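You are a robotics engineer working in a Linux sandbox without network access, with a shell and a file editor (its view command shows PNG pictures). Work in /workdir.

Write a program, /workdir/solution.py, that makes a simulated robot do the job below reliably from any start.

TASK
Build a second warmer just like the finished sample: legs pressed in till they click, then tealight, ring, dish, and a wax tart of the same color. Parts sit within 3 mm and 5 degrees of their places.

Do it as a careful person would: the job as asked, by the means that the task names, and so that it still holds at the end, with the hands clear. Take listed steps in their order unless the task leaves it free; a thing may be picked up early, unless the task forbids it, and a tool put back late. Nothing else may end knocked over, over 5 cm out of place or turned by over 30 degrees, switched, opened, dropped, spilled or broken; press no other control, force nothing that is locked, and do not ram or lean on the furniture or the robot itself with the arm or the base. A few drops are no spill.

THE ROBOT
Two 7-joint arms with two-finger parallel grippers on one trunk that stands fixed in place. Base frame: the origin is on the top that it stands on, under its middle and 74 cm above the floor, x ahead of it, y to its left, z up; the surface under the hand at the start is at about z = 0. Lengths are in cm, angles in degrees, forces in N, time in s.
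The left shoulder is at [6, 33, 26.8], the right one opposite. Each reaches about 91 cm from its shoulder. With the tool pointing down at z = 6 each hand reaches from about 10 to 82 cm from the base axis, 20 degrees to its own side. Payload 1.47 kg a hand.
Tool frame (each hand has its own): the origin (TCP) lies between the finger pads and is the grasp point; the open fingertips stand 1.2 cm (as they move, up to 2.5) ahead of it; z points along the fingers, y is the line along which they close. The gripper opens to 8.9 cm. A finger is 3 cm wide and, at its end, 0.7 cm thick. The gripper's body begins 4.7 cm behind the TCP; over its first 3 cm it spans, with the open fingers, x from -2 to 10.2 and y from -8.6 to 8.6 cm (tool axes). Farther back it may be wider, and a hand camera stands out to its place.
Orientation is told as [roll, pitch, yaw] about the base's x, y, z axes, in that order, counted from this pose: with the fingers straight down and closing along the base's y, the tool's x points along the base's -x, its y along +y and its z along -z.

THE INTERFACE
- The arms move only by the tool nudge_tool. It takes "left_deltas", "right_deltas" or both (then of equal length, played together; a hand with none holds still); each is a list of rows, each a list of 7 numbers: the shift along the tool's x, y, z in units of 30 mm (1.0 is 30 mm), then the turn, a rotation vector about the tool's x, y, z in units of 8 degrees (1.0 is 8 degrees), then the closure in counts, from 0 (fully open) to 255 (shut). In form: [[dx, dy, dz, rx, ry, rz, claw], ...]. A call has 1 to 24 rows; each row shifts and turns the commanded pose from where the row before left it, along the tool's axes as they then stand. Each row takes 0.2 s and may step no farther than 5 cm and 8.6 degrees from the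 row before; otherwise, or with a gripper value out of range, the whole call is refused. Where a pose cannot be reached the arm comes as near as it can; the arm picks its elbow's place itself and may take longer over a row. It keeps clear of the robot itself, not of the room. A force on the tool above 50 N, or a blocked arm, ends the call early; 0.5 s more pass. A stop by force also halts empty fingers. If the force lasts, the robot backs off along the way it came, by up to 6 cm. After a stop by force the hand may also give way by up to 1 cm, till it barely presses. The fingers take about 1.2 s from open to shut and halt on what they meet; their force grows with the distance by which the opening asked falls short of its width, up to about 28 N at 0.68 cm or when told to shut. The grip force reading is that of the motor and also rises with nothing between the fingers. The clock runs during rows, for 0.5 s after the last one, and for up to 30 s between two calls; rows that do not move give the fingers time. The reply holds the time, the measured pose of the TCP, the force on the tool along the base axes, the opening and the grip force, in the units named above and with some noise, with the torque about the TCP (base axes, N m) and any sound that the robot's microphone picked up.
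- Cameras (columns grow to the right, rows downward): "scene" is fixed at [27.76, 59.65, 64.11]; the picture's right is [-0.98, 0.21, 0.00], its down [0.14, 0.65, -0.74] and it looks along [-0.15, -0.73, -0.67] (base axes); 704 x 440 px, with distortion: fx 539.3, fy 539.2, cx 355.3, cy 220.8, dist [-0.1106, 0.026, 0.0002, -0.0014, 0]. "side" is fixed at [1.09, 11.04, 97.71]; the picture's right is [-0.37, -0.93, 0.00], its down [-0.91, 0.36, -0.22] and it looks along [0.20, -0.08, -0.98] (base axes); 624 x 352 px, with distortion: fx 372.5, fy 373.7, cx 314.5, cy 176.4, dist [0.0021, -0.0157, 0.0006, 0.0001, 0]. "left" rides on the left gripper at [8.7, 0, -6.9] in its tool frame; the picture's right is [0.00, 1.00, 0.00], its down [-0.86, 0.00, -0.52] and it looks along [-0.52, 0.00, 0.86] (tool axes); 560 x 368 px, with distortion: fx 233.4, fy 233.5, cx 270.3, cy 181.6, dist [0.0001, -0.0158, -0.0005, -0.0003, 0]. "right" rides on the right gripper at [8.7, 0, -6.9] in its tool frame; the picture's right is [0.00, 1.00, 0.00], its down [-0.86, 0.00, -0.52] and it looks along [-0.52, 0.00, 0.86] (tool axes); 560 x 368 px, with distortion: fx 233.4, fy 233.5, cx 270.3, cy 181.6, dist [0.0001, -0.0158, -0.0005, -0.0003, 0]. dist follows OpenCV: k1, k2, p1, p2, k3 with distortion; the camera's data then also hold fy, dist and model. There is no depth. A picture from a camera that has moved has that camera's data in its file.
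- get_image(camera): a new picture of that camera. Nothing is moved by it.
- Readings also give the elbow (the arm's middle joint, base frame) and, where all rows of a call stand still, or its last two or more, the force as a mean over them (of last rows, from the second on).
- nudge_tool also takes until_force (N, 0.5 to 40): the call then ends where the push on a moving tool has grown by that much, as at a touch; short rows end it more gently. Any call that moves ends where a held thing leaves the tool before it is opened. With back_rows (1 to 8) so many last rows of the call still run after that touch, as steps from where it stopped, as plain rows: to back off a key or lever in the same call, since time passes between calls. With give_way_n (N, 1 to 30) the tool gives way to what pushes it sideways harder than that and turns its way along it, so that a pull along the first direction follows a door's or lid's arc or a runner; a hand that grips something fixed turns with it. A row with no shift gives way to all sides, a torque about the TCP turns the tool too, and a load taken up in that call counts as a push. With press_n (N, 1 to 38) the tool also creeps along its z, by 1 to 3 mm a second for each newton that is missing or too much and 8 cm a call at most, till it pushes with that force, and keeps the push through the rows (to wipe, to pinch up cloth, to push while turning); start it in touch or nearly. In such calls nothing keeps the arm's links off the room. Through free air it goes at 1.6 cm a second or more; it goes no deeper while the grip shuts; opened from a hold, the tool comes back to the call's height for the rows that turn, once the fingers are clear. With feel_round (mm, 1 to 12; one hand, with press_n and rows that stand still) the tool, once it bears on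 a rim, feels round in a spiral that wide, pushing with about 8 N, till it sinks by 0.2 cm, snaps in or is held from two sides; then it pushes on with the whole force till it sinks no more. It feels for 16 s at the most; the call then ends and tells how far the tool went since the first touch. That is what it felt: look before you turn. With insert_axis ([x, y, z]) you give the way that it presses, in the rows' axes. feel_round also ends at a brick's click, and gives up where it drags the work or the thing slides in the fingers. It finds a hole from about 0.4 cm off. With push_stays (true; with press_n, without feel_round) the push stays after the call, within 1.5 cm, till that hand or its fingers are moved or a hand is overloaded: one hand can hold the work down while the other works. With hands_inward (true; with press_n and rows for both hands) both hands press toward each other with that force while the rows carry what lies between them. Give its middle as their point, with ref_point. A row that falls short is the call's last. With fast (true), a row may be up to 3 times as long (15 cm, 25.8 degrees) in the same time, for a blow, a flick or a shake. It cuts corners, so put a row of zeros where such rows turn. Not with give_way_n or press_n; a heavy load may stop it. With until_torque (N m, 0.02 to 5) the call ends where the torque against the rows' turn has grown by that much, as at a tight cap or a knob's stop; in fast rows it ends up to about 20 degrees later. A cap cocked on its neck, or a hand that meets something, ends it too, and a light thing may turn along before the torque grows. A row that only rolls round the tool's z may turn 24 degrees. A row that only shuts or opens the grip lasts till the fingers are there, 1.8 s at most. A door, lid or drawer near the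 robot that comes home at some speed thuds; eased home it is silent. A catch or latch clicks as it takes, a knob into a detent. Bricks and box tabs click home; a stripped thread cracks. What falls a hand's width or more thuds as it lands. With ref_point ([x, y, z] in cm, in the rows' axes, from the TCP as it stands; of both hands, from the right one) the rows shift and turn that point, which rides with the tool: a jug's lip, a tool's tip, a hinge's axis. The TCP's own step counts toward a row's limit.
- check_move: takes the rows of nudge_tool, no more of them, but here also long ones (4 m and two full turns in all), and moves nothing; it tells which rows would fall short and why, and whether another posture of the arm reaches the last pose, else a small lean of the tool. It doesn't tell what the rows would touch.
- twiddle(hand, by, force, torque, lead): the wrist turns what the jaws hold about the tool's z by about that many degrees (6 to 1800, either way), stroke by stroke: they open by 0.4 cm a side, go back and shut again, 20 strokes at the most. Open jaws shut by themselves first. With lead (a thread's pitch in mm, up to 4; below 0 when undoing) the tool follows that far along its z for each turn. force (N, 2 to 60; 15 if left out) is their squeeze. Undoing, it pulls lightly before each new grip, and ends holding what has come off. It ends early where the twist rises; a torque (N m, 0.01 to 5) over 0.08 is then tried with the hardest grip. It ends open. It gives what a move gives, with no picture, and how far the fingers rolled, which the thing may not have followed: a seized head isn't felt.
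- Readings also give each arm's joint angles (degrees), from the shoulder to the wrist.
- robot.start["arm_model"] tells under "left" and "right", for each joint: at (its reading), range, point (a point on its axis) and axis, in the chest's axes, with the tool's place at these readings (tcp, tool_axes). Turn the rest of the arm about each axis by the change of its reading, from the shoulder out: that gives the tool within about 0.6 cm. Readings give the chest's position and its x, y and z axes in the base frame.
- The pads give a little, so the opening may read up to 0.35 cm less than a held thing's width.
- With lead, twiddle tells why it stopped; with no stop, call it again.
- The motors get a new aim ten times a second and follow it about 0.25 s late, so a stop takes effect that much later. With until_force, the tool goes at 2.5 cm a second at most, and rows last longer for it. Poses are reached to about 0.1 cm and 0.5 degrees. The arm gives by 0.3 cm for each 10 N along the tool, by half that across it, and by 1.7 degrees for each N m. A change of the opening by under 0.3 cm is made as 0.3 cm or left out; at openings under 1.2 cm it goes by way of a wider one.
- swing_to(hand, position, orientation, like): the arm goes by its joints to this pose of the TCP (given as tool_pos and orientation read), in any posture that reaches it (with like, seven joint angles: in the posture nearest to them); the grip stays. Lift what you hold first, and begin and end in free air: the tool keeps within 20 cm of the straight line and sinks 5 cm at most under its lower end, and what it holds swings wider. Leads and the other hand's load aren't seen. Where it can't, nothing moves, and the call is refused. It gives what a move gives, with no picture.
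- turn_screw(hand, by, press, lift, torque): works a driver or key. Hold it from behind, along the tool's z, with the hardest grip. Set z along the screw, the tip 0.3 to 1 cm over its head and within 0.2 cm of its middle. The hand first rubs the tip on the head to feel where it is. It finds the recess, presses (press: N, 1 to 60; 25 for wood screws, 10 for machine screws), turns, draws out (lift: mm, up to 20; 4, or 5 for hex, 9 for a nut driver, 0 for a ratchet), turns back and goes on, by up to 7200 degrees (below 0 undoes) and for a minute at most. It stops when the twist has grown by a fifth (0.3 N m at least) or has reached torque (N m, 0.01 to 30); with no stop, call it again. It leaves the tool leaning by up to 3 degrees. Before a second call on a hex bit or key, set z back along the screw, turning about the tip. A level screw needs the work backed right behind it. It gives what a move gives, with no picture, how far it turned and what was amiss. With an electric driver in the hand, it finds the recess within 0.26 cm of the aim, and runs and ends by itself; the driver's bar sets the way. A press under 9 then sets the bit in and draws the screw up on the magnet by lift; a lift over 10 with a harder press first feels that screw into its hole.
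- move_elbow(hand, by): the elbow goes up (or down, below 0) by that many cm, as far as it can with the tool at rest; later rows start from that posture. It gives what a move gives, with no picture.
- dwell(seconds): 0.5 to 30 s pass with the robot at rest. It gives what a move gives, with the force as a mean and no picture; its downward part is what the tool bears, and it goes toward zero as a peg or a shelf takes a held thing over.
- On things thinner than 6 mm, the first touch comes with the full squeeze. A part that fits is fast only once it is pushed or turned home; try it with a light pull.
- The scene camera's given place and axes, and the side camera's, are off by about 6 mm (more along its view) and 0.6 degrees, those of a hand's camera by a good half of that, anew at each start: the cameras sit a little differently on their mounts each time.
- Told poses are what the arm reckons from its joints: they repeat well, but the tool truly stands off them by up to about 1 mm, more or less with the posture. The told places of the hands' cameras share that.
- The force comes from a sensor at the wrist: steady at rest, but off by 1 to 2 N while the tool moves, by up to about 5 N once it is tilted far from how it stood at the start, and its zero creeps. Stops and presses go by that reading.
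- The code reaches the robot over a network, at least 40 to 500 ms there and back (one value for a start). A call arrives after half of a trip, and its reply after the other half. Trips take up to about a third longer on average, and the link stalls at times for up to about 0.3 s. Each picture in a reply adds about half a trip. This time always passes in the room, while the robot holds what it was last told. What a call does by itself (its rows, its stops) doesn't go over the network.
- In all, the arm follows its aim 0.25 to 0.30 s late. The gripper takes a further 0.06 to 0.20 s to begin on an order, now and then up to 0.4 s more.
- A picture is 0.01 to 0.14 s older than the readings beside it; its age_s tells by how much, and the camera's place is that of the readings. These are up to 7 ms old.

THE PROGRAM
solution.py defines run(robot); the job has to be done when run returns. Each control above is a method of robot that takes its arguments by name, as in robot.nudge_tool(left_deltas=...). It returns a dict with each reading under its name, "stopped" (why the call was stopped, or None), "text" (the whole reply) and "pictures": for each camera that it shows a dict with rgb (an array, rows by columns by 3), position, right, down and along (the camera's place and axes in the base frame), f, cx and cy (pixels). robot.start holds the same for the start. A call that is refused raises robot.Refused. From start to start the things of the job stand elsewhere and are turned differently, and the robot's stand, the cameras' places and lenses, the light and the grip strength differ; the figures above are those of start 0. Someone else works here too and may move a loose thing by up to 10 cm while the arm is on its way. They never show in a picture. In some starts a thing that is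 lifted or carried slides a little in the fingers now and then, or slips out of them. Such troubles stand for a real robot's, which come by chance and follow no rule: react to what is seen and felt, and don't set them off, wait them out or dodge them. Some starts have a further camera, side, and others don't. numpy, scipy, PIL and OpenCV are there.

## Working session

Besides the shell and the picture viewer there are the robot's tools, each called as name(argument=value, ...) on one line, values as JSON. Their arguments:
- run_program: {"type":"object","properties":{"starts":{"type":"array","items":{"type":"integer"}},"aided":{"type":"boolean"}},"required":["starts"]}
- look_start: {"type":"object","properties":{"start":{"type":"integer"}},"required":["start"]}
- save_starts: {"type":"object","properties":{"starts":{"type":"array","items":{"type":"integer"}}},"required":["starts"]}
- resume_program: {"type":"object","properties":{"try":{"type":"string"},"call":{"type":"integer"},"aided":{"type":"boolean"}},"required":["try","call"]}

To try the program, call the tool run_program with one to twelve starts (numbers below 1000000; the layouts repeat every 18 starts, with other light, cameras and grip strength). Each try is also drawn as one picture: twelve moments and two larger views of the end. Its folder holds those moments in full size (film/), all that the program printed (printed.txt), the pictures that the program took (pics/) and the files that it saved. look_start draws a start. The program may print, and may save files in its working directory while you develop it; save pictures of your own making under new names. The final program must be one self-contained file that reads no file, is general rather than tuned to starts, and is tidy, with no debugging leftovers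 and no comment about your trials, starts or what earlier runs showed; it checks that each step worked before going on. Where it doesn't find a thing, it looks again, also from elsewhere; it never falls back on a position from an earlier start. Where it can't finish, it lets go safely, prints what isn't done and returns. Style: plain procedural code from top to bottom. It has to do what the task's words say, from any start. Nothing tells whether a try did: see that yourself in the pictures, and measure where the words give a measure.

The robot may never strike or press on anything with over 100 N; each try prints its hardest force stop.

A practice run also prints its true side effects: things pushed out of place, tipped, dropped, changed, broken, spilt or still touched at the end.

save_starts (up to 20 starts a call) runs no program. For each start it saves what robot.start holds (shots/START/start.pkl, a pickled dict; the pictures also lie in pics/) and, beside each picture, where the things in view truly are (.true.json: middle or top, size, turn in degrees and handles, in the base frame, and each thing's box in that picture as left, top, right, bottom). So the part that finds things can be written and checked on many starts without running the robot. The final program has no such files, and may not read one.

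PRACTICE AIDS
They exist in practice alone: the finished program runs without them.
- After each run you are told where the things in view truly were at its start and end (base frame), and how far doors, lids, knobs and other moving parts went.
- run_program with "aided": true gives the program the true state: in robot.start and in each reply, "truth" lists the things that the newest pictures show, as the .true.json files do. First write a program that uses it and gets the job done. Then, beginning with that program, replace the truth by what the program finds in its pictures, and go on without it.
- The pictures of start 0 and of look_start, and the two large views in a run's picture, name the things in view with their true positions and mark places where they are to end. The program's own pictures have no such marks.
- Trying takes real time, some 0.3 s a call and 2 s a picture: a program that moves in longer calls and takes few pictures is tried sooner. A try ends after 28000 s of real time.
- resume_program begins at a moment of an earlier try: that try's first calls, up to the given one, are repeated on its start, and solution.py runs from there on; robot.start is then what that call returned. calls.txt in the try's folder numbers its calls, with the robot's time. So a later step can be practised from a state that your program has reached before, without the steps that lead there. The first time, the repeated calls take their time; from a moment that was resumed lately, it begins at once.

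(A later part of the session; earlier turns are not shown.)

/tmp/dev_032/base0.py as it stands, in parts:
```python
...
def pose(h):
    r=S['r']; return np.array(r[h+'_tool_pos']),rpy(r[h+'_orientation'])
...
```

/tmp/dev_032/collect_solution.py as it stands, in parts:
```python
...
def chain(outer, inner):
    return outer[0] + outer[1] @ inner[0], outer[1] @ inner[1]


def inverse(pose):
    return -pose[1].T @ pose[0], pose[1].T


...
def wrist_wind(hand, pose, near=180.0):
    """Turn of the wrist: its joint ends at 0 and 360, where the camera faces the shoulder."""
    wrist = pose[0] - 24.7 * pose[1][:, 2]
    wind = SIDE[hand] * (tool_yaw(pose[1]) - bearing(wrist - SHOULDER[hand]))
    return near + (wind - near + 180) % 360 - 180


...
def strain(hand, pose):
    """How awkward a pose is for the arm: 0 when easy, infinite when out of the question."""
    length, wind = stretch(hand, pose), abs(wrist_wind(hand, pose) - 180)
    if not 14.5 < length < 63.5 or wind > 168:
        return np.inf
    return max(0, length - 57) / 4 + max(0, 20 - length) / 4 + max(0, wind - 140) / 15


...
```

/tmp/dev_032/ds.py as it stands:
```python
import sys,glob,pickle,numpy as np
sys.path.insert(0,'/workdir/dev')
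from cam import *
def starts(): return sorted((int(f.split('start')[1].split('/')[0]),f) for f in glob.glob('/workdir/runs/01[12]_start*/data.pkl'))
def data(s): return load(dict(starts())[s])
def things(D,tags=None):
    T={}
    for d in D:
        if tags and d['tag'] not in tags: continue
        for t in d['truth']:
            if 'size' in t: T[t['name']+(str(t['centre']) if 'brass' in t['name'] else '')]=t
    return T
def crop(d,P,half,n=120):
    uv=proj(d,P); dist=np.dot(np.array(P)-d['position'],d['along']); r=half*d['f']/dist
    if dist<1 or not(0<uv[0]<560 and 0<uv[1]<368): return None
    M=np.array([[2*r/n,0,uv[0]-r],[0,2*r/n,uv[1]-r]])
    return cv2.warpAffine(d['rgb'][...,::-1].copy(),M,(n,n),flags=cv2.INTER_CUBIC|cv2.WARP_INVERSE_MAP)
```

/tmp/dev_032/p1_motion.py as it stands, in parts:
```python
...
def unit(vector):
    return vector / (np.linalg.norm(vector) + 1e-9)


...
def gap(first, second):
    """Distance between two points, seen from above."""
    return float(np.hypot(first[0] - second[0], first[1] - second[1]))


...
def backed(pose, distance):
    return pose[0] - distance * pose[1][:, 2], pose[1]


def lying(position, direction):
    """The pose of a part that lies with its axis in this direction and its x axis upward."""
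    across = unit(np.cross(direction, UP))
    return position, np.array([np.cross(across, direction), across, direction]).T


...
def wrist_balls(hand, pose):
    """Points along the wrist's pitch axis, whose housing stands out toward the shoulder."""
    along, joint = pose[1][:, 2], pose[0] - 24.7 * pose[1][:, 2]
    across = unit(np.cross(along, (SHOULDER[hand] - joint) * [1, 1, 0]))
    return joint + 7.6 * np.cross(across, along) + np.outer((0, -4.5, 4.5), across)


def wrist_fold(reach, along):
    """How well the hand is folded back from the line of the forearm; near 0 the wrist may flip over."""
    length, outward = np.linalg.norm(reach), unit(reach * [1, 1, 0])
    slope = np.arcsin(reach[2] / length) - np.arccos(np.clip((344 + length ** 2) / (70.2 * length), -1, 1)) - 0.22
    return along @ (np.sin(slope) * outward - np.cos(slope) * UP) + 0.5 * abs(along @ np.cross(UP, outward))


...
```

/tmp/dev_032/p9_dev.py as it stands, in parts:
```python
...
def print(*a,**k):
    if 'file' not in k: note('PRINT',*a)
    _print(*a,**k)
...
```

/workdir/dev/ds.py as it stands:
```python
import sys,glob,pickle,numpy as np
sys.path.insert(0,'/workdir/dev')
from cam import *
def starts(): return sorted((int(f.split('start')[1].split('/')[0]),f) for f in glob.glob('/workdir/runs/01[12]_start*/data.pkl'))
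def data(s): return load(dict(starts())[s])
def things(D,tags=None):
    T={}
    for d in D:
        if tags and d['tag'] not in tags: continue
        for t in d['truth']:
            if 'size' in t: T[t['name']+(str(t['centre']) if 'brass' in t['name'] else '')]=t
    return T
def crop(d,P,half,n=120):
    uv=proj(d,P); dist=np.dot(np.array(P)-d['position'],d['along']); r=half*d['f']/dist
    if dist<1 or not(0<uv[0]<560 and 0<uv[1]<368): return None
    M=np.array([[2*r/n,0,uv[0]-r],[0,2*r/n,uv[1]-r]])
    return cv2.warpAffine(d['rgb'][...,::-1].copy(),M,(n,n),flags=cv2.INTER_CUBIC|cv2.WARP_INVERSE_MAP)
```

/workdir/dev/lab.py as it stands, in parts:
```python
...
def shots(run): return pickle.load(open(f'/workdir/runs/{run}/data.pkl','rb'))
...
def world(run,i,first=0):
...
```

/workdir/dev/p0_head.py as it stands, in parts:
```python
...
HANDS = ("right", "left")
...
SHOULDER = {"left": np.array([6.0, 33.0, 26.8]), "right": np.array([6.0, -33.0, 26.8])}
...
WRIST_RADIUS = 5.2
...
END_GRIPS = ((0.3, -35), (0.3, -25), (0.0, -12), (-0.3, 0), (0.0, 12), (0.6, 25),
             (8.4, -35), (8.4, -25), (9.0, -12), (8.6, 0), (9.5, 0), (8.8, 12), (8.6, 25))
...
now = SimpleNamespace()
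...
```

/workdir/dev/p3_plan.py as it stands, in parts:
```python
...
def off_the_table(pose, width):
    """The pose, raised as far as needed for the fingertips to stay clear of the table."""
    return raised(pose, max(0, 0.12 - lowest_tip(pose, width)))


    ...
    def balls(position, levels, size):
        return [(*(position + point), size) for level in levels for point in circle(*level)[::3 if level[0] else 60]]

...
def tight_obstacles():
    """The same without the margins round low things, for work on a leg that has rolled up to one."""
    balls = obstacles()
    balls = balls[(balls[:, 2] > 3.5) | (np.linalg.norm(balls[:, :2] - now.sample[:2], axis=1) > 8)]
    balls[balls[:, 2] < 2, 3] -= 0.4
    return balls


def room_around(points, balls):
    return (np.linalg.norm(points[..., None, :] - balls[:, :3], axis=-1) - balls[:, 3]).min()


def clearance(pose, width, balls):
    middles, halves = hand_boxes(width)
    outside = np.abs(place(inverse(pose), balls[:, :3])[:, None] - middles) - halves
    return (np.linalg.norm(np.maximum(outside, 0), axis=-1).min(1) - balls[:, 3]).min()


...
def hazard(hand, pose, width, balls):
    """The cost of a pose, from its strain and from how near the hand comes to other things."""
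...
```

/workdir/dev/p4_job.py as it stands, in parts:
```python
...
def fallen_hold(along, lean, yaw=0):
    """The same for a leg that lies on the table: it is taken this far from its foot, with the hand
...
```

```bash
cd /workdir; for s in 35 37 41; do echo == $s; grep -n -A14 "FORCED DROP\|slipped" runs/045_start$s/log.txt | cut -c1-170 | awk '!seen[$0]++' | tail -n +1 | head -$([ $s = 37 ] && echo 0 || echo 60); done; tail -32 runs/045_start37/log.txt | cut -c1-170; cat dev/lab.py
```

```text
== 35
12:175 #18 FORCED DROP leg [34.00 -27.33 20.34] 
13-175 #18 DROP ended brass  [4.8 3.8 0.7] tilt 92; 
14:175 #18 PRINT Setback: the leg slipped out of the fingers. 
15-183 #19 leg stands 0.16 [-0.12 -0.18 0.13] [28.41 -36.70 1.70] 
16-183 #19 leg stands 0.18 [-0.21 -0.15 0.15] [31.42 -31.24 1.70] 
17-183 #19 leg stands 0.00 [0.00 0.00 0.00] [25.19 -31.36 1.70] 
18-183 #19 leg stands 0.23 [-0.01 0.29 0.07] [37.28 -22.35 1.30] 
19-183 #19 bar 0.77 135 [33.00 -29.23 0.70] 
20-197 #21 bar 0.93 138 [33.20 -29.33 0.70] 
21-197 #21 bar 0.42 132 [33.20 -29.03 0.70] 
22-197 #21 fallen 0.50 0.66 0.51 0.61 0.67 0.51 [0.73 -0.68 -0.03] [33.06 -29.31 0.69]  | err [-0.04 -0.01 -0.01] tilt 92 yaw 76
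23-197 #21 PRINT Setback: no hand can reach the leg. 
24-213 #22 leg stands 0.20 [-0.06 -0.19 0.10] [28.41 -36.70 1.70] 
25-213 #22 leg stands 0.16 [-0.14 -0.19 0.09] [31.42 -31.24 1.70] 
26-213 #22 leg stands 0.25 [-0.11 -0.25 0.08] [25.19 -31.36 1.70] 
27-213 #22 leg stands 0.26 [-0.18 0.09 0.08] [37.28 -22.35 1.30] 
28-213 #22 bar 0.72 135 [32.96 -29.11 0.70] 
== 37
== 41
9:192 #18 FORCED DROP leg [28.83 -14.91 20.32] 
10-192 #18 DROP ended brass  [-4.6 27.9  2. ] tilt 114; 
11:192 #18 PRINT Setback: the leg slipped out of the fingers. 
12-200 #19 leg stands 0.38 [0.33 0.14 -0.10] [26.94 -7.82 1.30] 
13-200 #19 bar 0.83 21 [29.33 -4.21 0.70] 
14-214 #21 bar 0.95 24 [28.63 -4.91 0.70] 
15-214 #21 bar 0.99 42 [28.33 -6.71 0.70] 
16-214 #21 fallen 0.52 0.34 0.48 0.31 0.46 0.80 [0.73 0.55 -0.41] [29.73 -4.94 2.01]  | err [0.03 -0.04 0.01] tilt 114 yaw 20
17-220 #21 grip leg right cost 8.03 yaw -142.63 lean 5.90 crowd 0.03 at [2.34 -0.00 5.45] True 
18-222 #22 pregrasp leg 0.79 [26.36 -7.52 3.82]  | err [-3.34 -2.62 6.42] tilt 114 yaw 20
19:238 #22 FORCED DROP leg [30.16 -10.70 16.92] 
20-238 #22 DROP ended brass  [-5.3 24.   2.7] tilt 92; 
21:238 #22 PRINT Setback: the leg slipped out of the fingers. 
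22-249 #23 leg stands 0.23 [-0.25 -0.05 0.15] [26.94 -7.82 1.30] 
23-249 #23 bar 0.84 15 [27.66 -9.30 0.70] 
24-266 #25 bar 0.79 12 [28.16 -7.90 0.70] 
25-266 #25 bar 0.96 18 [28.46 -10.30 0.70] 
26-266 #25 fallen 0.29 0.22 0.30 0.28 0.58 0.46 [-0.97 -0.25 0.04] [28.38 -8.99 2.75]  | err [-0.62 -0.19 0.05] tilt 92 yaw 83
27-266 #25 PRINT Setback: no hand can reach the leg. 
28-280 #26 leg stands 0.17 [-0.21 -0.19 0.13] [26.94 -7.82 1.30] 
29-280 #26 bar 0.99 18 [27.68 -9.99 0.70] 
30-298 #28 bar 0.79 12 [27.28 -7.99 0.70] 
31-298 #28 bar 0.90 18 [28.48 -10.39 0.70] 
32-298 #28 fallen 0.17 0.22 0.31 0.28 0.30 0.44 [0.97 0.25 -0.01] [28.50 -8.96 2.78]  | err [-0.50 -0.16 0.08] tilt 92 yaw 83
33-298 #28 recognize leg 0.94 [22.85 -4.96 1.30]  | err [-0.05 -0.06 -0.00] tilt 0 yaw 54
34-304 #28 grip leg right cost 0.15 yaw -120.00 lean 0.00 crowd 0.00 at [0.00 0.00 7.73] True 
35-305 #29 pregrasp leg 0.92 [22.85 -4.93 1.30]  | err [-0.05 -0.03 0.00] tilt 0 yaw 54
677 #72 fallen 0.60 0.48 0.19 0.22 0.26 0.32 [-0.08 1.00 -0.06] [5.50 0.03 0.82]  | err [0.20 0.03 0.12] tilt 92 yaw 86
677 #72 PRINT Setback: no hand can reach the leg. 
700 #73 leg stands 0.13 [-0.28 -0.23 0.09] [15.22 0.45 1.69] 
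700 #73 leg stands 0.00 [0.00 0.00 0.00] [38.34 13.84 1.30] 
700 #73 bar 0.96 90 [5.20 0.53 0.70] 
716 #75 bar 0.96 90 [5.50 -0.47 0.70] 
716 #75 bar 0.45 78 [5.20 -4.07 0.70] 
716 #75 fallen 0.60 0.40 0.18 0.20 0.20 0.42 [0.06 1.00 0.06] [5.68 0.03 1.02]  | err [0.38 0.03 0.32] tilt 92 yaw 86
716 #75 PRINT Setback: no hand can reach the leg. 
744 #76 leg stands 0.14 [-0.33 -0.06 0.12] [15.22 0.45 1.69] 
744 #76 leg stands 0.00 [0.00 0.00 0.00] [38.34 13.84 1.30] 
744 #76 bar 0.98 90 [5.50 -0.07 0.70] 
757 #78 bar 0.93 90 [5.50 -0.77 0.70] 
757 #78 bar 0.49 102 [5.20 3.73 0.70] 
757 #78 fallen 0.55 0.46 0.18 0.18 0.27 0.43 [-0.08 1.00 -0.06] [5.51 -0.05 0.83]  | err [0.21 -0.05 0.13] tilt 92 yaw 86
757 #78 PRINT Setback: no hand can reach the leg. 
781 #79 leg stands 0.15 [-0.24 0.37 0.10] [15.22 0.45 1.69] 
781 #79 leg stands 0.00 [0.00 0.00 0.00] [38.34 13.84 1.30] 
781 #79 bar 0.97 90 [5.20 0.15 0.70] 
796 #81 bar 0.94 90 [5.20 0.35 0.70] 
796 #81 bar 0.47 87 [5.50 -4.15 0.70] 
796 #81 fallen 0.65 0.47 0.24 0.23 0.45 0.40 [0.05 1.00 0.05] [5.63 0.02 1.00]  | err [0.33 0.02 0.30] tilt 92 yaw 86
796 #81 PRINT Setback: no hand can reach the leg. 
822 #82 leg stands 0.11 [-0.30 -0.05 0.11] [15.22 0.45 1.69] 
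822 #82 leg stands 0.00 [0.00 0.00 0.00] [38.34 13.84 1.30] 
822 #82 bar 0.97 90 [5.50 -0.38 0.70] 
838 #84 bar 0.91 90 [5.50 -0.48 0.70] 
838 #84 bar 0.48 102 [5.80 0.72 0.70] 
838 #84 fallen 0.61 0.47 0.47 0.30 0.43 0.61 [-0.08 0.99 -0.07] [5.52 0.06 0.83]  | err [0.22 0.06 0.13] tilt 92 yaw 86
838 #84 PRINT Setback: no hand can reach the leg. 
858 #84 PRINT Not done: leg 3, tealight, ring, dish, tart, centering the tart. 
858 #84 cpu 60.65 
import sys,os; sys.path.insert(0,'/workdir/dev')
from ds import *
exec(compile(''.join(open(f'/workdir/dev/{n}.py').read() for n in ('p0_head','p1_motion','p2_see','p3_plan','p4_job') if os.path.exists(f'/workdir/dev/{n}.py')),'sol','exec'))
np.set_printoptions(precision=2,suppress=True,linewidth=170)
NAME={'base':'warmer base','ring':'warmer ring','dish':'warmer dish','tealight':'tall tealight','tart':'pink wax tart','sample':'sample warmer'}
def reset():
    now.mount={}; now.failures=[]; now.load=None; now.searched=[]; now.misses=[]; now.parking=list(PARKING); now.drops=[]; now.spares=[]
    for h in HANDS: now.mount[h]=np.zeros(6)
    now.wax=np.array([-0.03,0.38])
def dv(d):
    p=develop(d['hand'],d,d['tool'],d['opening']); p.rgb=d['rgb']; p.raw=d; return p
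def tpose(t):
    return np.array([*t['centre'][:2],t['centre'][2]-t['size'][2]/2]),turn('z',t['yaw']+90)
def overlay(p,edges,pose,n=400,pad=1.3):
    runs=visible_marks(p,edges,pose)
    if not runs: return np.zeros((n,n,3),np.uint8)
    px=np.vstack([r.pixels for r in runs]); c=(px.min(0)+px.max(0))/2; r=(px.max(0)-px.min(0)).max()/2*pad+3; k=n/2/r
    M=np.array([[1/k,0,c[0]-r],[0,1/k,c[1]-r]]); im=cv2.warpAffine(p.rgb[...,::-1].copy(),M,(n,n),flags=cv2.INTER_CUBIC|cv2.WARP_INVERSE_MAP)
    for run in runs:
        trace(run,np.zeros(2),2)
        for q,f,t in zip(run.pixels,run.found,run.trust):
            cv2.circle(im,tuple(np.round((q-c+r)*k*4).astype(int)),5,(0,255,0),-1,cv2.LINE_AA,2)
            if t>0.3: cv2.circle(im,tuple(np.round((f-c+r)*k*4).astype(int)),4,(0,0,255),-1,cv2.LINE_AA,2)
    return im
reset()
import pickle
def shots(run): return pickle.load(open(f'/workdir/runs/{run}/data.pkl','rb'))
def state(d):
    now.mount[d['hand']]=d['mount']; now.base=d['base']; now.filled=d['filled']; now.placed=d['placed']
    if d['wax'] is not None: now.wax=d['wax']
    return dv(d)
def grey(a): return cv2.cvtColor(np.uint8(np.clip(a,0,1)*255),cv2.COLOR_GRAY2BGR)
def note(*a,truth=None): pass
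def world(run,i,first=0):
    "state of the program at picture i, with the survey that begins at picture `first`"
    D=shots(run); now.overview=[state(d) for d in D[first:first+8]]
    now.sample=spot('sample',now.overview)[0][1]; now.base=D[i]['base']; now.filled=D[first]['filled']
    now.standing=[p for s,p in spot('leg',now.overview) if s>0.3 and is_loose(p,'leg')]
    now.bulk=map_bulky_things(now.overview,[now.sample,now.base[0]])
    for d in D[:i+1]: now.mount[d['hand']]=d['mount']
    p=state(D[i]); now.parked=set(HANDS)-{p.hand}; now.aim={p.hand:p.tool}; now.calibrated=set(HANDS); return p
```

```bash
cd /workdir; python3 - <<'EOF'
import glob,re
nat=0;tot=0
for f in sorted(glob.glob('runs/*/log.txt')):
    if int(f[5:8])<24: continue
    L=open(f).read().splitlines()
    forced=any('FORCED' in l or 'HOOK' in l for l in L)
    ev=[]
    for i,l in enumerate(L):
        if 'slipped' in l and 'FORCED' not in ''.join(L[max(0,i-2):i]):
            kind=l.split('the ')[1].split()[0]
            nxt=[x for x in L[i+1:i+40] if re.search(r' (fallen|recognize|dropped|leg in base \d 0\.[6-9]|leg stands 0\.[6-9])',x)][:2]
            ev.append(kind+': '+' // '.join(re.sub(r'\|.*','',x.split(' ',2)[2])[:95] for x in nxt[:1]))
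    end=[l for l in L if 'PRINT' in l][-1].split('PRINT')[1][:25] if any('PRINT' in l for l in L) else ''
    tot+=1
    for e in ev: print(f[5:-8],end,e)
print(tot)
EOF
```

```text
027_start20  The warmer is built.  leg: recognize leg 0.94 [40.93 23.42 1.30]  
027_start20  The warmer is built.  leg: fallen 0.29 0.36 0.34 0.27 0.29 0.94 [0.01 0.00 1.00] [41.01 23.43 5.97]  
028_start44  The warmer is built.  leg: fallen 0.49 0.64 0.49 0.66 0.65 0.49 [-0.94 -0.35 -0.03] [31.72 -15.00 0.76]  
028_start44  The warmer is built.  leg: recognize leg 0.93 [44.52 15.70 1.30]  
030_start18  The warmer is built.  leg: recognize leg 0.94 [38.09 9.22 1.30]  
030_start18  The warmer is built.  leg: leg in base 0 0.93 [0.05 -0.12 0.03] 
030_start25  The warmer is built.  leg: recognize leg 0.94 [31.08 10.51 1.30]  
030_start25  The warmer is built.  ring: recognize ring 0.86 [35.58 -27.27 0.68]  
035_start120  The warmer is built.  ring: recognize ring 0.15 [19.87 -9.34 0.54] 
036_start127  The warmer is built.  leg: recognize leg 0.94 [40.45 18.28 1.30] 
036_start131  The warmer is built.  leg: recognize leg 0.94 [30.98 -10.66 1.30] 
036_start131  The warmer is built.  tart: recognize tart 0.81 [26.22 -21.36 0.00] 
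037_start143  Not done: dish, tart, ce dish: recognize dish 0.19 [37.10 -55.67 0.00] 
041_start9  The warmer is built.  tealight: dropped tealight 0.11 0.08 0.14 0.11 0.31 0.38 0.13 0.18 0.16 0.12 0.19 0.33 0.12 0.13 90 [-0.1
041_start9  The warmer is built.  tart: dropped tart 0.34 0.23 0.37 0.36 0.36 0.35 0.30 0.34 0.30 0.31 0.42 0.38 0.33 0.33 90 [0.38 0.9
043_start3  The warmer is built.  tart: dropped tart 0.84 rival 0.53 180.00 [-0.00 0.00 -1.00] [22.39 5.72 0.85] 
044_start37  The warmer is built.  leg: fallen 0.27 0.32 0.37 0.26 0.39 0.96 [0.01 0.00 1.00] [35.89 9.38 5.96]  
044_start37  The warmer is built.  leg: leg in base 0 0.93 [0.11 0.02 -0.03] 
045_start34  The warmer is built.  tart: dropped tart 0.97 rival 0.74 0.00 [0.00 0.00 1.00] [44.80 -2.61 0.85] 
045_start37  Not done: leg 3, tealigh leg: fallen 0.53 0.78 0.50 0.80 0.81 0.49 [-1.00 -0.02 -0.03] [20.06 21.42 0.78]  
045_start37  Not done: leg 3, tealigh leg: leg stands 0.94 [-0.01 -0.04 -0.03] [21.26 0.07 1.68] 
045_start37  Not done: leg 3, tealigh leg: fallen 0.58 0.51 0.20 0.19 0.36 0.30 [-0.07 1.00 -0.05] [5.47 -0.03 0.77]  
72
```

```bash
cd /workdir; cat > /tmp/v.py <<'EOF'
import sys; sys.path.insert(0,'/workdir/dev')
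from lab import *
ims=[]
for run,idx in (('045_start35',(19,20,21)),('045_start37',(73,74,75)),('045_start41',(23,24,25))):
    D=shots(run); ims.append(np.hstack([np.array(D[i]['rgb'])[...,::-1] for i in idx]))
cv2.imwrite('/workdir/dev/v.png',np.vstack(ims))
EOF
python3 /tmp/v.py
```

```text
(no output)
```

View /workdir/dev/v.png

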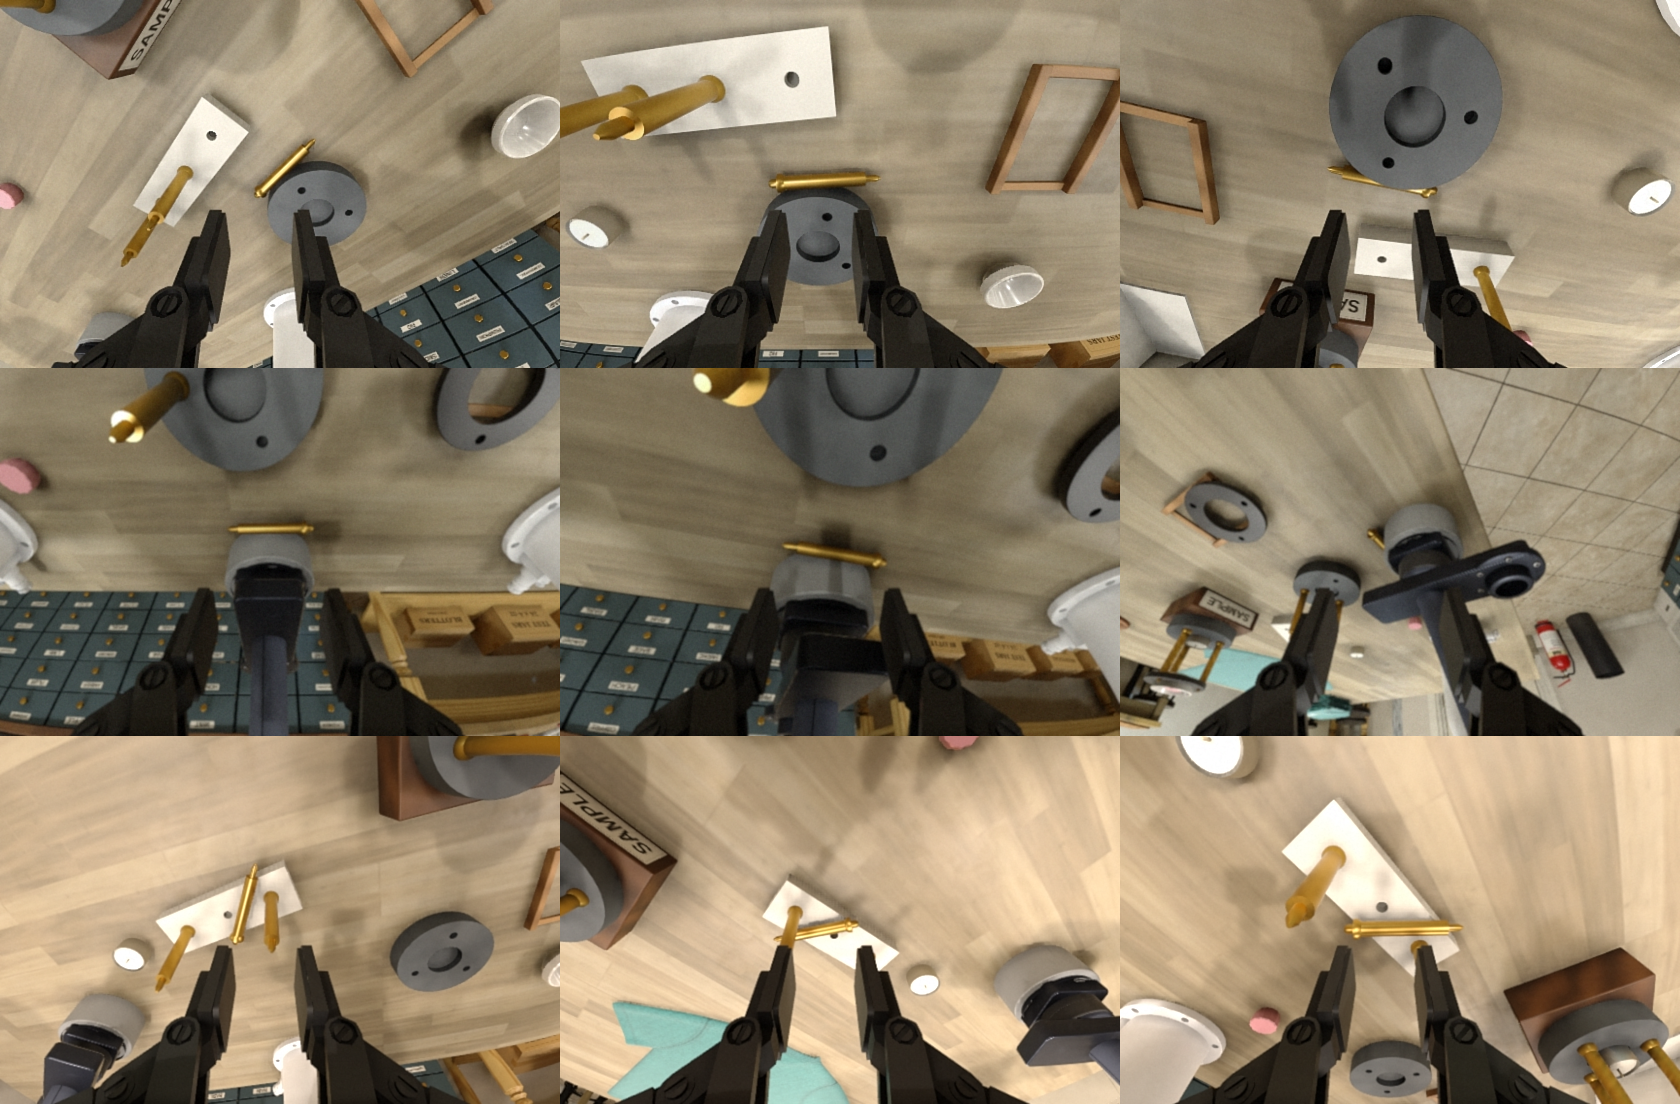

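```bash
cd /workdir; cat > /tmp/g.py <<'EOF'
import sys; sys.path.insert(0,'/workdir/dev')
from lab import *
def why(hand,pose,width,balls):
    if strain(hand,pose)==np.inf:
        reach=wrist_balls(hand,pose)[0]-SHOULDER[hand]
        return f"S(l{np.linalg.norm(reach):.0f},w{wrist_wind(hand,pose):.0f},f{wrist_fold(reach,pose[1][:,2]):.1f})"
    c=clearance(pose,width,balls); w=room_around(wrist_balls(hand,pose),balls)-WRIST_RADIUS
    if c<0.4:
        k=np.argmin([clearance(pose,width,balls[i:i+1]) for i in range(len(balls))]); return f"C{c:.1f}{np.round(balls[k],1)}"
    if w<0.4: return f"W{w:.1f}"
    return f"ok{hazard(hand,pose,width,balls):.1f}"
for run,i,mid,d,gone in (('045_start35',21,[33.06,-29.31,0.69],[0.73,-0.68,-0.03],[[37.3,-22.3]]),('045_start37',75,[5.4,0,0.72],[0,1,-0.03],'all')):
    p=world(run,i); now.standing=[] if gone=='all' else [l for l in now.standing if all(gap(l,g)>2 for g in gone)]
    d=unit(np.array(d)); pose=lying(np.array(mid)-4.6*d,d); balls=tight_obstacles()
    print(run,now.standing,now.filled)
    for (along,lean),yaw in product(END_GRIPS,(0,180)):
        tool=off_the_table(chain(pose,inverse(fallen_hold(along,lean,yaw))),2.3)
        print(along,lean,yaw,*[f"| {h[0]} {why(h,tool,2.3,balls)} {why(h,backed(tool,7.5),2.3,balls)}" for h in HANDS])
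EOF
python3 /tmp/g.py; grep -n "fall short" runs/045_start35/moves.txt | sed -n 1,12p | cut -c1-260
```

```text
045_start35 [array([ 29.5, -15.4,   0. ]), array([ 33.4, -19.3,   0. ])] []
0.3 -35 0 | r C-0.6[ 29.8 -28.7   1.5   0.6] ok1.9 | l C-0.6[ 29.8 -28.7   1.5   0.6] ok1.4
0.3 -35 180 | r C-0.6[ 29.8 -28.7   1.5   0.6] ok1.9 | l C-0.6[ 29.8 -28.7   1.5   0.6] ok1.0
0.3 -25 0 | r C-0.6[ 29.8 -28.7   1.5   0.6] ok2.1 | l C-0.6[ 29.8 -28.7   1.5   0.6] ok1.1
0.3 -25 180 | r C-0.6[ 29.8 -28.7   1.5   0.6] ok2.1 | l C-0.6[ 29.8 -28.7   1.5   0.6] ok0.5
0.0 -12 0 | r C-0.6[ 29.8 -28.7   1.5   0.6] ok1.3 | l C-0.6[ 29.8 -28.7   1.5   0.6] ok1.3
0.0 -12 180 | r C-0.6[ 29.8 -28.7   1.5   0.6] ok1.3 | l C-0.6[ 29.8 -28.7   1.5   0.6] ok0.4
-0.3 0 0 | r C-0.6[ 28.3 -28.5   1.5   0.6] ok0.5 | l C-0.6[ 28.3 -28.5   1.5   0.6] ok1.5
-0.3 0 180 | r C-0.6[ 28.3 -28.5   1.5   0.6] ok0.5 | l C-0.6[ 28.3 -28.5   1.5   0.6] ok0.5
0.0 12 0 | r C-0.5[ 28.3 -28.5   1.5   0.6] ok0.0 | l C-0.5[ 28.3 -28.5   1.5   0.6] S(l64,w23,f1.0)
0.0 12 180 | r C-0.5[ 28.3 -28.5   1.5   0.6] ok0.0 | l C-0.5[ 28.3 -28.5   1.5   0.6] S(l64,w203,f1.0)
0.6 25 0 | r C-0.4[ 28.3 -28.5   1.5   0.6] ok0.2 | l S(l67,w21,f1.0) S(l71,w21,f1.0)
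0.6 25 180 | r C-0.4[ 28.3 -28.5   1.5   0.6] ok0.0 | l S(l67,w201,f1.0) S(l71,w201,f1.0)
8.4 -35 0 | r C-0.3[ 32.9 -33.1   1.5   0.6] ok1.7 | l C-0.3[ 32.9 -33.1   1.5   0.6] ok0.9
8.4 -35 180 | r C-0.3[ 32.9 -33.1   1.5   0.6] ok1.6 | l C-0.3[ 32.9 -33.1   1.5   0.6] ok0.0
8.4 -25 0 | r C-0.0[ 32.9 -33.1   1.5   0.6] ok1.0 | l C-0.0[ 32.9 -33.1   1.5   0.6] ok0.9
8.4 -25 180 | r C-0.0[ 32.9 -33.1   1.5   0.6] ok1.0 | l C-0.0[ 32.9 -33.1   1.5   0.6] ok0.0
9.0 -12 0 | r C0.2[ 32.9 -33.1   1.5   0.6] ok0.0 | l C0.2[ 32.9 -33.1   1.5   0.6] ok1.8
9.0 -12 180 | r C0.2[ 32.9 -33.1   1.5   0.6] ok0.0 | l C0.2[ 32.9 -33.1   1.5   0.6] ok0.7
8.6 0 0 | r C-0.6[ 32.9 -33.1   1.5   0.6] ok0.0 | l S(l65,w22,f1.0) S(l65,w22,f1.0)
8.6 0 180 | r C-0.6[ 32.9 -33.1   1.5   0.6] ok0.0 | l S(l65,w202,f1.0) S(l65,w202,f1.0)
9.5 0 0 | r C0.2[ 32.9 -33.1   1.5   0.6] ok0.0 | l S(l66,w22,f1.0) S(l66,w22,f1.0)
9.5 0 180 | r C0.2[ 32.9 -33.1   1.5   0.6] ok0.0 | l S(l66,w202,f1.0) S(l66,w202,f1.0)
8.8 12 0 | r C-0.0[ 32.9 -33.1   1.5   0.6] ok0.3 | l S(l70,w21,f1.0) S(l72,w20,f1.0)
8.8 12 180 | r C-0.0[ 32.9 -33.1   1.5   0.6] ok0.0 | l S(l70,w201,f1.0) S(l72,w200,f1.0)
8.6 25 0 | r C-0.6[ 32.7 -31.7   1.5   0.6] ok0.6 | l S(l75,w19,f1.0) S(l79,w19,f1.0)
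8.6 25 180 | r C-0.6[ 32.7 -31.7   1.5   0.6] ok0.0 | l S(l75,w199,f1.0) S(l79,w199,f1.0)
045_start37 [] [2, 1]
0.3 -35 0 | r S(l11,w2,f-0.7) S(l5,w3,f0.6) | l C-0.8[0.  0.  1.  4.8] ok0.7
0.3 -35 180 | r S(l11,w182,f-0.7) S(l5,w183,f0.6) | l S(l45,w1,f0.9) S(l49,w1,f1.0)
0.3 -25 0 | r S(l13,w2,f-0.3) S(l10,w2,f0.4) | l C-1.3[0.  0.  1.  4.8] ok0.8
0.3 -25 180 | r S(l13,w182,f-0.3) S(l10,w182,f0.4) | l S(l40,w1,f0.8) S(l44,w1,f0.9)
0.0 -12 0 | r S(l17,w1,f0.1) S(l17,w2,f0.5) | l C-1.1[0.  0.  1.  4.8] C-0.3[-1.5  0.  19.   2.5]
0.0 -12 180 | r C-1.1[0.  0.  1.  4.8] C-0.2[-1.5  0.  19.   2.5] | l S(l34,w1,f0.6) S(l37,w1,f0.8)
-0.3 0 0 | r S(l21,w1,f0.4) S(l23,w1,f0.7) | l C-1.0[-1.5  0.  13.   2.5] C-1.0[-1.5  0.  19.   2.5]
-0.3 0 180 | r C-1.5[ 4.6 -1.4  9.   1.9] C-1.0[-1.5  0.  31.   2.5] | l S(l30,w1,f0.4) S(l30,w1,f0.6)
0.0 12 0 | r S(l27,w1,f0.6) S(l30,w1,f0.8) | l S(l25,w181,f0.1) C-1.5[ 4.6 -1.4  9.   1.9]
0.0 12 180 | r C-2.7[1.5 0.  8.  3.2] C-1.5[ 4.6 -1.4  9.   1.9] | l S(l25,w1,f0.1) S(l23,w1,f0.4)
0.6 25 0 | r S(l33,w1,f0.8) S(l37,w1,f0.9) | l S(l20,w181,f-0.4) S(l16,w182,f-0.0)
0.6 25 180 | r C-3.2[1.5 0.  8.  3.2] C-2.3[1.5 0.  8.  3.2] | l S(l20,w1,f-0.4) S(l16,w2,f-0.0)
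8.4 -35 0 | r S(l18,w1,f-0.6) S(l13,w2,f-0.3) | l C-3.2[1.5 0.  8.  3.2] C-2.3[1.5 0.  8.  3.2]
8.4 -35 180 | r S(l18,w181,f-0.6) S(l13,w182,f-0.3) | l S(l37,w1,f0.9) S(l41,w1,f1.0)
8.4 -25 0 | r S(l21,w1,f-0.3) S(l18,w1,f0.1) | l C-3.2[1.5 0.  8.  3.2] C-2.3[1.5 0.  8.  3.2]
8.4 -25 180 | r S(l21,w181,f-0.3) S(l18,w181,f0.1) | l S(l32,w1,f0.8) S(l36,w1,f0.9)
9.0 -12 0 | r S(l26,w1,f0.2) S(l25,w1,f0.4) | l C-2.4[1.5 0.  8.  3.2] C-1.3[4.6 1.4 9.  1.9]
9.0 -12 180 | r C-1.8[4.6 1.4 9.  1.9] C-1.3[4.6 1.4 9.  1.9] | l S(l25,w1,f0.6) S(l28,w1,f0.8)
8.6 0 0 | r S(l30,w1,f0.5) S(l32,w1,f0.7) | l C-1.9[4.6 1.4 9.  1.9] C-1.0[-1.5  0.  19.   2.5]
8.6 0 180 | r C-1.4[0.  0.  1.  4.8] C-1.0[-1.5  0.  31.   2.5] | l S(l21,w1,f0.3) S(l22,w1,f0.6)
9.5 0 0 | r S(l31,w1,f0.5) S(l32,w1,f0.7) | l C-1.1[4.6 1.4 9.  1.9] C-1.0[-1.5  0.  19.   2.5]
9.5 0 180 | r C-1.0[-1.5  0.  13.   2.5] C-1.0[-1.5  0.  19.   2.5] | l S(l20,w1,f0.3) S(l21,w1,f0.6)
8.8 12 0 | r S(l36,w1,f0.7) S(l38,w1,f0.8) | l S(l16,w181,f0.0) C0.4[-1.5  0.  19.   2.5]
8.8 12 180 | r C-1.4[0.  0.  1.  4.8] C0.3[-1.5  0.  19.   2.5] | l S(l16,w1,f0.0) S(l15,w2,f0.5)
8.6 25 0 | r S(l41,w1,f0.9) S(l45,w1,f1.0) | l S(l12,w182,f-0.5) S(l8,w182,f0.3)
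8.6 25 180 | r C-1.4[0.  0.  1.  4.8] ok0.7 | l S(l12,w2,f-0.5) S(l8,w2,f0.3)
45:94.8 check left 1 [ 28.8 -32.9  28. ] -15.0 [28] left hand would fall short: row 1 (row 1: the arm is stretched; short by 6.8 cm and 0.0 degrees; no clear posture reaches the last pose from here; it does with the tool turned by [-29.0, 8.0, 0.0] degrees abo
53:105.8 check left 1 [ 29. -33.  28.] -210.0 [28] left hand would fall short: row 1 (row 1: the arm is stretched; short by 7.6 cm and 0.0 degrees; no clear posture reaches the last pose from here; it does with the tool turned by [-15.0, -26.0, 0.0] degrees ab
57:110.7 check left 1 [ 30.7 -29.8  28. ] -120.1 [28] left hand would fall short: row 1 (row 1: the arm is stretched; short by 0.9 cm and 0.0 degrees; no clear posture reaches the last pose from here; it does with the tool turned by [-8.0, -13.0, 0.0] degrees 
```

```bash
cd /workdir; grep -E "fallen|survey|PRINT|leg stands 0.[5-9]|pin " runs/045_start41/log.txt | cut -c1-190 | sed -n 5,32p; tail -14 runs/045_start41/log.txt | cut -c1-170; grep -h "pull \|pin " runs/045*/log.txt
```

```text
266 #25 fallen 0.29 0.22 0.30 0.28 0.58 0.46 [-0.97 -0.25 0.04] [28.38 -8.99 2.75]  | err [-0.62 -0.19 0.05] tilt 92 yaw 83
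266 #25 PRINT Setback: no hand can reach the leg. 
298 #28 fallen 0.17 0.22 0.31 0.28 0.30 0.44 [0.97 0.25 -0.01] [28.50 -8.96 2.78]  | err [-0.50 -0.16 0.08] tilt 92 yaw 83
358 #33 fallen 0.09 0.04 [0.71 0.71 0.01] [30.58 -71.41 0.14]  | err [-4.12 -35.11 -6.16] tilt 0 yaw 105
379 #36 fallen 0.13 0.05 [-0.74 0.67 0.02] [28.10 -69.86 1.04]  | err [-6.60 -33.56 -5.26] tilt 0 yaw 105
440 #45 survey [50.50 -16.00 0.00] [0.06 0.31] standing 2 base 0.80 [ 35. -32.] leg 0.89 [ 31. -11.] tealight 0.95 [15. -0.] ring 0.89 [ 54. -62.] dish 0.94 [ 42. -50.] tart 0.91 [ 18. -26.]
580 #59 survey [50.20 -16.30 0.00] [0.06 0.31] standing 1 base 0.93 [ 35. -33.] leg 0.33 [ 26. -10.] tealight 0.93 [15. -0.] ring 0.88 [ 54. -62.] dish 0.95 [ 42. -50.] tart 0.95 [ 18. -26.]
671 #72 survey [50.20 -16.00 0.00] [0.06 0.31] standing 1 base 0.88 [ 35. -32.] leg 0.37 [27. -9.] tealight 0.93 [15. -0.] ring 0.89 [ 54. -62.] dish 0.95 [ 42. -50.] tart 0.92 [ 18. -26.] 
721 #78 PRINT Setback: the leg was not found. 
791 #89 survey [50.50 -16.00 0.00] [0.06 0.31] standing 1 base 0.82 [ 35. -32.] leg 0.33 [27. -9.] tealight 0.95 [15. -0.] ring 0.90 [ 54. -62.] dish 0.94 [ 42. -50.] tart 0.90 [ 18. -27.] 
874 #102 survey [50.20 -16.30 0.00] [0.06 0.31] standing 1 base 0.93 [ 35. -33.] leg 0.37 [ 27. -10.] tealight 0.93 [15. -0.] ring 0.88 [ 54. -62.] dish 0.95 [ 42. -50.] tart 0.95 [ 18. -26.
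941 #108 PRINT Setback: the leg was not found. 
1012 #117 survey [50.50 -16.00 0.00] [0.06 0.31] standing 1 base 0.89 [ 35. -32.] leg 0.38 [27. -9.] tealight 0.93 [15. -0.] ring 0.89 [ 54. -62.] dish 0.95 [ 42. -50.] tart 0.92 [ 18. -26.]
1110 #130 survey [50.50 -16.00 0.00] [0.06 0.31] standing 1 base 0.83 [ 35. -32.] leg 0.37 [27. -9.] tealight 0.95 [15. -0.] ring 0.89 [ 54. -62.] dish 0.94 [ 42. -50.] tart 0.88 [ 18. -26.]
1140 #136 PRINT Setback: the leg was not found. 
1207 #147 survey [50.20 -16.30 0.00] [0.06 0.31] standing 1 base 0.93 [ 35. -33.] leg 0.37 [28. -9.] tealight 0.93 [15. -0.] ring 0.88 [ 54. -62.] dish 0.95 [ 42. -50.] tart 0.95 [ 18. -26.]
1308 #160 survey [50.20 -16.30 0.00] [0.06 0.31] standing 1 base 0.85 [ 35. -33.] leg 0.37 [27. -9.] tealight 0.94 [15. -0.] ring 0.89 [ 54. -62.] dish 0.95 [ 42. -50.] tart 0.92 [ 18. -26.]
1341 #166 PRINT Setback: the leg was not found. 
1417 #177 survey [50.20 -15.70 0.00] [0.06 0.31] standing 1 base 0.87 [ 35. -33.] leg 0.36 [27. -9.] tealight 0.95 [15. -0.] ring 0.90 [ 54. -62.] dish 0.94 [ 42. -50.] tart 0.87 [ 18. -26.]
1500 #190 survey [50.20 -16.30 0.00] [0.06 0.31] standing 1 base 0.93 [ 35. -33.] leg 0.37 [ 27. -10.] tealight 0.93 [15. -0.] ring 0.88 [ 54. -62.] dish 0.95 [ 42. -50.] tart 0.95 [ 18. -26
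1539 #196 PRINT Setback: the leg was not found. 
1608 #207 survey [50.50 -15.10 0.00] [0.06 0.31] standing 1 base 0.88 [ 35. -33.] leg 0.37 [28. -9.] tealight 0.94 [15. -0.] ring 0.89 [ 54. -62.] dish 0.95 [ 42. -50.] tart 0.90 [ 18. -26.]
1695 #220 survey [50.50 -16.00 0.00] [0.06 0.31] standing 1 base 0.92 [ 35. -33.] leg 0.37 [27. -9.] tealight 0.95 [15. -0.] ring 0.90 [ 54. -62.] dish 0.94 [ 42. -50.] tart 0.87 [ 18. -26.]
1725 #226 PRINT Setback: the leg was not found. 
1792 #237 survey [50.20 -16.00 0.00] [0.06 0.31] standing 2 base 0.92 [ 35. -33.] leg 0.37 [ 27. -10.] tealight 0.93 [15. -0.] ring 0.89 [ 54. -62.] dish 0.95 [ 42. -50.] tart 0.95 [ 18. -26
1891 #250 survey [50.20 -15.40 0.00] [0.06 0.31] standing 1 base 0.91 [ 35. -33.] leg 0.37 [29. -9.] tealight 0.94 [15. -0.] ring 0.89 [ 54. -62.] dish 0.95 [ 42. -50.] tart 0.85 [ 18. -26.]
1911 #253 leg stands 0.69 [0.51 0.04 0.05] [37.26 -30.66 1.74] 
1911 #253 PRINT Setback: the leg has dropped into a hole of the base. 
1725 #226 PRINT Setback: the leg was not found. 
1739 #229 work 0.96 [34.37 -32.79 0.03] 36.62  | err [0.07 -0.09 0.03] tilt 0 yaw 37
1792 #237 survey [50.20 -16.00 0.00] [0.06 0.31] standing 2 base 0.92 [ 35. -33.] leg 0.37 [ 27. -10.] tealight 0.93 [15. -0.] ring 0.89 [ 54. -62.] dish 0.95 [ 42. -50.]
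1839 #242 work 0.96 [34.37 -32.81 0.04] 36.66  | err [0.07 -0.11 0.04] tilt 0 yaw 37
1891 #250 survey [50.20 -15.40 0.00] [0.06 0.31] standing 1 base 0.91 [ 35. -33.] leg 0.37 [29. -9.] tealight 0.94 [15. -0.] ring 0.89 [ 54. -62.] dish 0.95 [ 42. -50.] t
1903 #251 leg stands 0.00 [0.00 0.00 0.00] [37.26 -30.66 1.74] 
1907 #252 leg stands 0.27 [0.36 0.23 0.10] [37.26 -30.66 1.74] 
1911 #253 leg stands 0.69 [0.51 0.04 0.05] [37.26 -30.66 1.74] 
1911 #253 PRINT Setback: the leg has dropped into a hole of the base. 
1932 #254 work 0.70 [34.34 -32.80 0.03] 36.49  | err [0.04 -0.10 0.03] tilt 0 yaw 37
1938 #254 pin 0.00 
1943 #254 PRINT Setback: the leg did not stay in its hole. 
1950 #254 PRINT Not done: leg 3, tealight, ring, dish, tart, centering the tart. 
1950 #254 cpu 142.69 
191 #21 pin 0.56 
171 #21 pin 0.56 
470 #49 pin 0.56 
176 #21 pin 0.57 
240 #26 pin 0.57 
287 #24 pin 0.55 
1938 #254 pin 0.00 
```

```bash
cd /workdir; cat dev/x_shove.py; grep -l "drag" runs/*/log.txt | tr '\n' ' '; grep -h -B2 -A3 " drag " runs/03[0-4]*/log.txt | cut -c1-170 | head -40
```

```text
_R=pickle.load(open('/workdir/runs/023_start8/data.pkl','rb'))
def get_ready():
    for d in _R: now.mount[d['hand']]=d['mount']
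    now.base=_R[-1]['base']; now.filled=[0,1,2]; now.placed=['tealight','ring','dish']; now.wax=_R[-1]['wax']; now.calibrated=set(HANDS)
    now.standing=[]; now.sample=np.array([45.,-7,0]); now.bulk=np.full((300,600),50.); now.sightings={k:[] for k in LOOKS}; find_work()
def tidy_up(): pass
def install_leg(n): pass
def meas(hand):
    p=look_at(seat_pose('tart')[0]+1.7*UP,16,[hand])
    now.placed.append('tart'); q,w=fit([e for e in work_edges()][:-2],[p],[now.base],(0.5,0.5,0.1,0,0,3)); now.placed.pop(); now.base=w
    qd,d=fit(EDGES['dish'],[p],[seat_pose('dish')],(0.3,0.3,0,0,0,0))
    qt,t=fit(EDGES['tart'],[p],[seat_pose('tart')],(0.3,0.3,0,0,0,0))
    note('EXP',q,qd,qt,'base',w[0][:2],'dish',(d[0]-w[0])[:2],'tart',(t[0]-w[0])[:2]); return t[0],(t[0]-w[0])*[1,1,0]
def install(kind):
    if kind!='tart': return
    hand='right'
    for force,goal in ((3,(0,0)),(3,(0,0)),(3,(0,.3)),(2,(0,0)),(1.5,(-.4,0)),(3,(0,0)),(5,(0,-.3)),(5,(0,0)),(3,(.6,0)),(3,(0,0))):
        t,off=meas(hand); way=np.r_[goal,0]-off
        tool=(t+(1.7+tip_length(0))*UP,tool_axes(tool_yaw(now.aim[hand][1])))
        set_opening(hand,0)
        go_to(hand,raised(tool,2.5))
        left=lower(hand,raised(tool,-0.5),2,1.2)
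        a=measured(hand)[0]
        play(hand,[[0]*6+[255]]*3,press_n=force); f0=now.reading[hand+'_ft_force']; now.aim[hand]=measured(hand)
        play(hand,rows_through(hand,[(now.aim[hand][0]+way,now.aim[hand][1])],0.06,8),press_n=force)
        note('EXP push',force,way[:2],'left',left,'moved',measured(hand)[0]-a,f0,now.reading[hand+'_ft_force'])
        now.aim[hand]=measured(hand); move(hand,[raised(now.aim[hand],3)],1.0); set_opening(hand,5)
    meas(hand)
runs/032_start19/log.txt runs/032_start28/log.txt 213 #25 grip leg right cost 13.57 yaw -121.91 lean 9.79 crowd 0.00 at [2.25 0.00 0.18] False 
214 #26 pregrasp leg 0.79 [17.71 6.01 3.31]  | err [2.41 3.91 4.81] tilt 92 yaw 58
224 #26 drag [-0.87 0.50 0.00] 1.56 [-3.95 2.22 0.16] 
232 #27 leg in base 0 0.13 [-0.31 -0.10 0.04] 
232 #27 leg in base 1 0.14 [0.01 -0.30 0.05] 
232 #27 leg in base 2 0.14 [-0.24 -0.18 0.04] 
--
392 #38 grip leg right cost 20.75 yaw -193.75 lean 10.25 crowd 2.89 at [2.25 0.00 0.18] False 
393 #39 pregrasp leg 0.79 [25.10 -27.83 3.25]  | err [4.30 -1.13 4.75] tilt 92 yaw 52
401 #39 drag [0.50 0.87 0.00] 1.56 [0.22 0.43 0.01] 
407 #40 leg in base 0 0.14 [-0.14 0.27 0.17] 
407 #40 leg in base 2 0.20 [-0.30 0.05 0.27] 
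407 #40 bar 0.89 168 [19.56 -25.16 0.70] 
--
427 #42 grip leg right cost 14.90 yaw -192.48 lean 9.41 crowd 0.00 at [2.25 0.00 0.18] False 
428 #43 pregrasp leg 0.77 [25.44 -27.45 3.37]  | err [4.54 -1.05 4.87] tilt 92 yaw 54
436 #43 drag [0.50 0.87 0.00] 1.56 [0.10 0.17 -0.02] 
443 #44 leg in base 0 0.11 [-0.11 0.30 0.17] 
443 #44 leg in base 2 0.18 [-0.36 0.05 0.28] 
443 #44 bar 0.86 168 [20.06 -25.17 0.70] 
--
478 #46 grip leg left cost 13.74 yaw -191.37 lean 1.14 crowd 0.00 at [1.97 0.00 -0.30] False 
480 #47 pregrasp leg 0.79 [25.55 -27.10 3.37]  | err [4.55 -0.80 4.87] tilt 92 yaw 55
490 #47 drag [0.50 0.87 0.00] 1.56 [2.21 3.84 0.08] 
494 #47 PRINT Setback: the leg could not be got clear. 
498 #48 leg in base 0 0.02 [0.05 0.15 -0.02] 
498 #48 leg in base 2 0.18 [0.05 0.43 -0.08] 
--
608 #62 grip leg right cost 16.13 yaw -0.96 lean 10.36 crowd 0.00 at [2.25 -0.00 0.18] False 
609 #63 pregrasp leg 0.76 [27.57 -22.90 3.31]  | err [4.67 -0.10 4.81] tilt 92 yaw 68
619 #63 drag [0.00 1.00 0.00] 1.56 [-0.04 4.41 -0.00] 
629 #64 leg in base 0 0.00 [0.02 -0.04 0.03] 
629 #64 leg in base 2 0.00 [0.00 0.00 0.00] 
629 #64 bar 0.83 42 [18.94 -20.91 0.70] 
--
1606 #184 grip leg left cost 25.35 yaw -164.92 lean 13.47 crowd 5.41 at [2.25 0.00 8.62] False 
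1608 #185 pregrasp leg 0.81 [26.64 -18.69 3.34]  | err [4.44 1.31 4.84] tilt 92 yaw 12
1617 #185 drag [-0.50 0.87 0.00] 0.00 [-0.64 0.83 0.42] 
1626 #186 leg in base 2 0.23 [-0.19 -0.32 -0.07] 
1626 #186 bar 0.99 9 [23.26 -18.54 0.70] 
```

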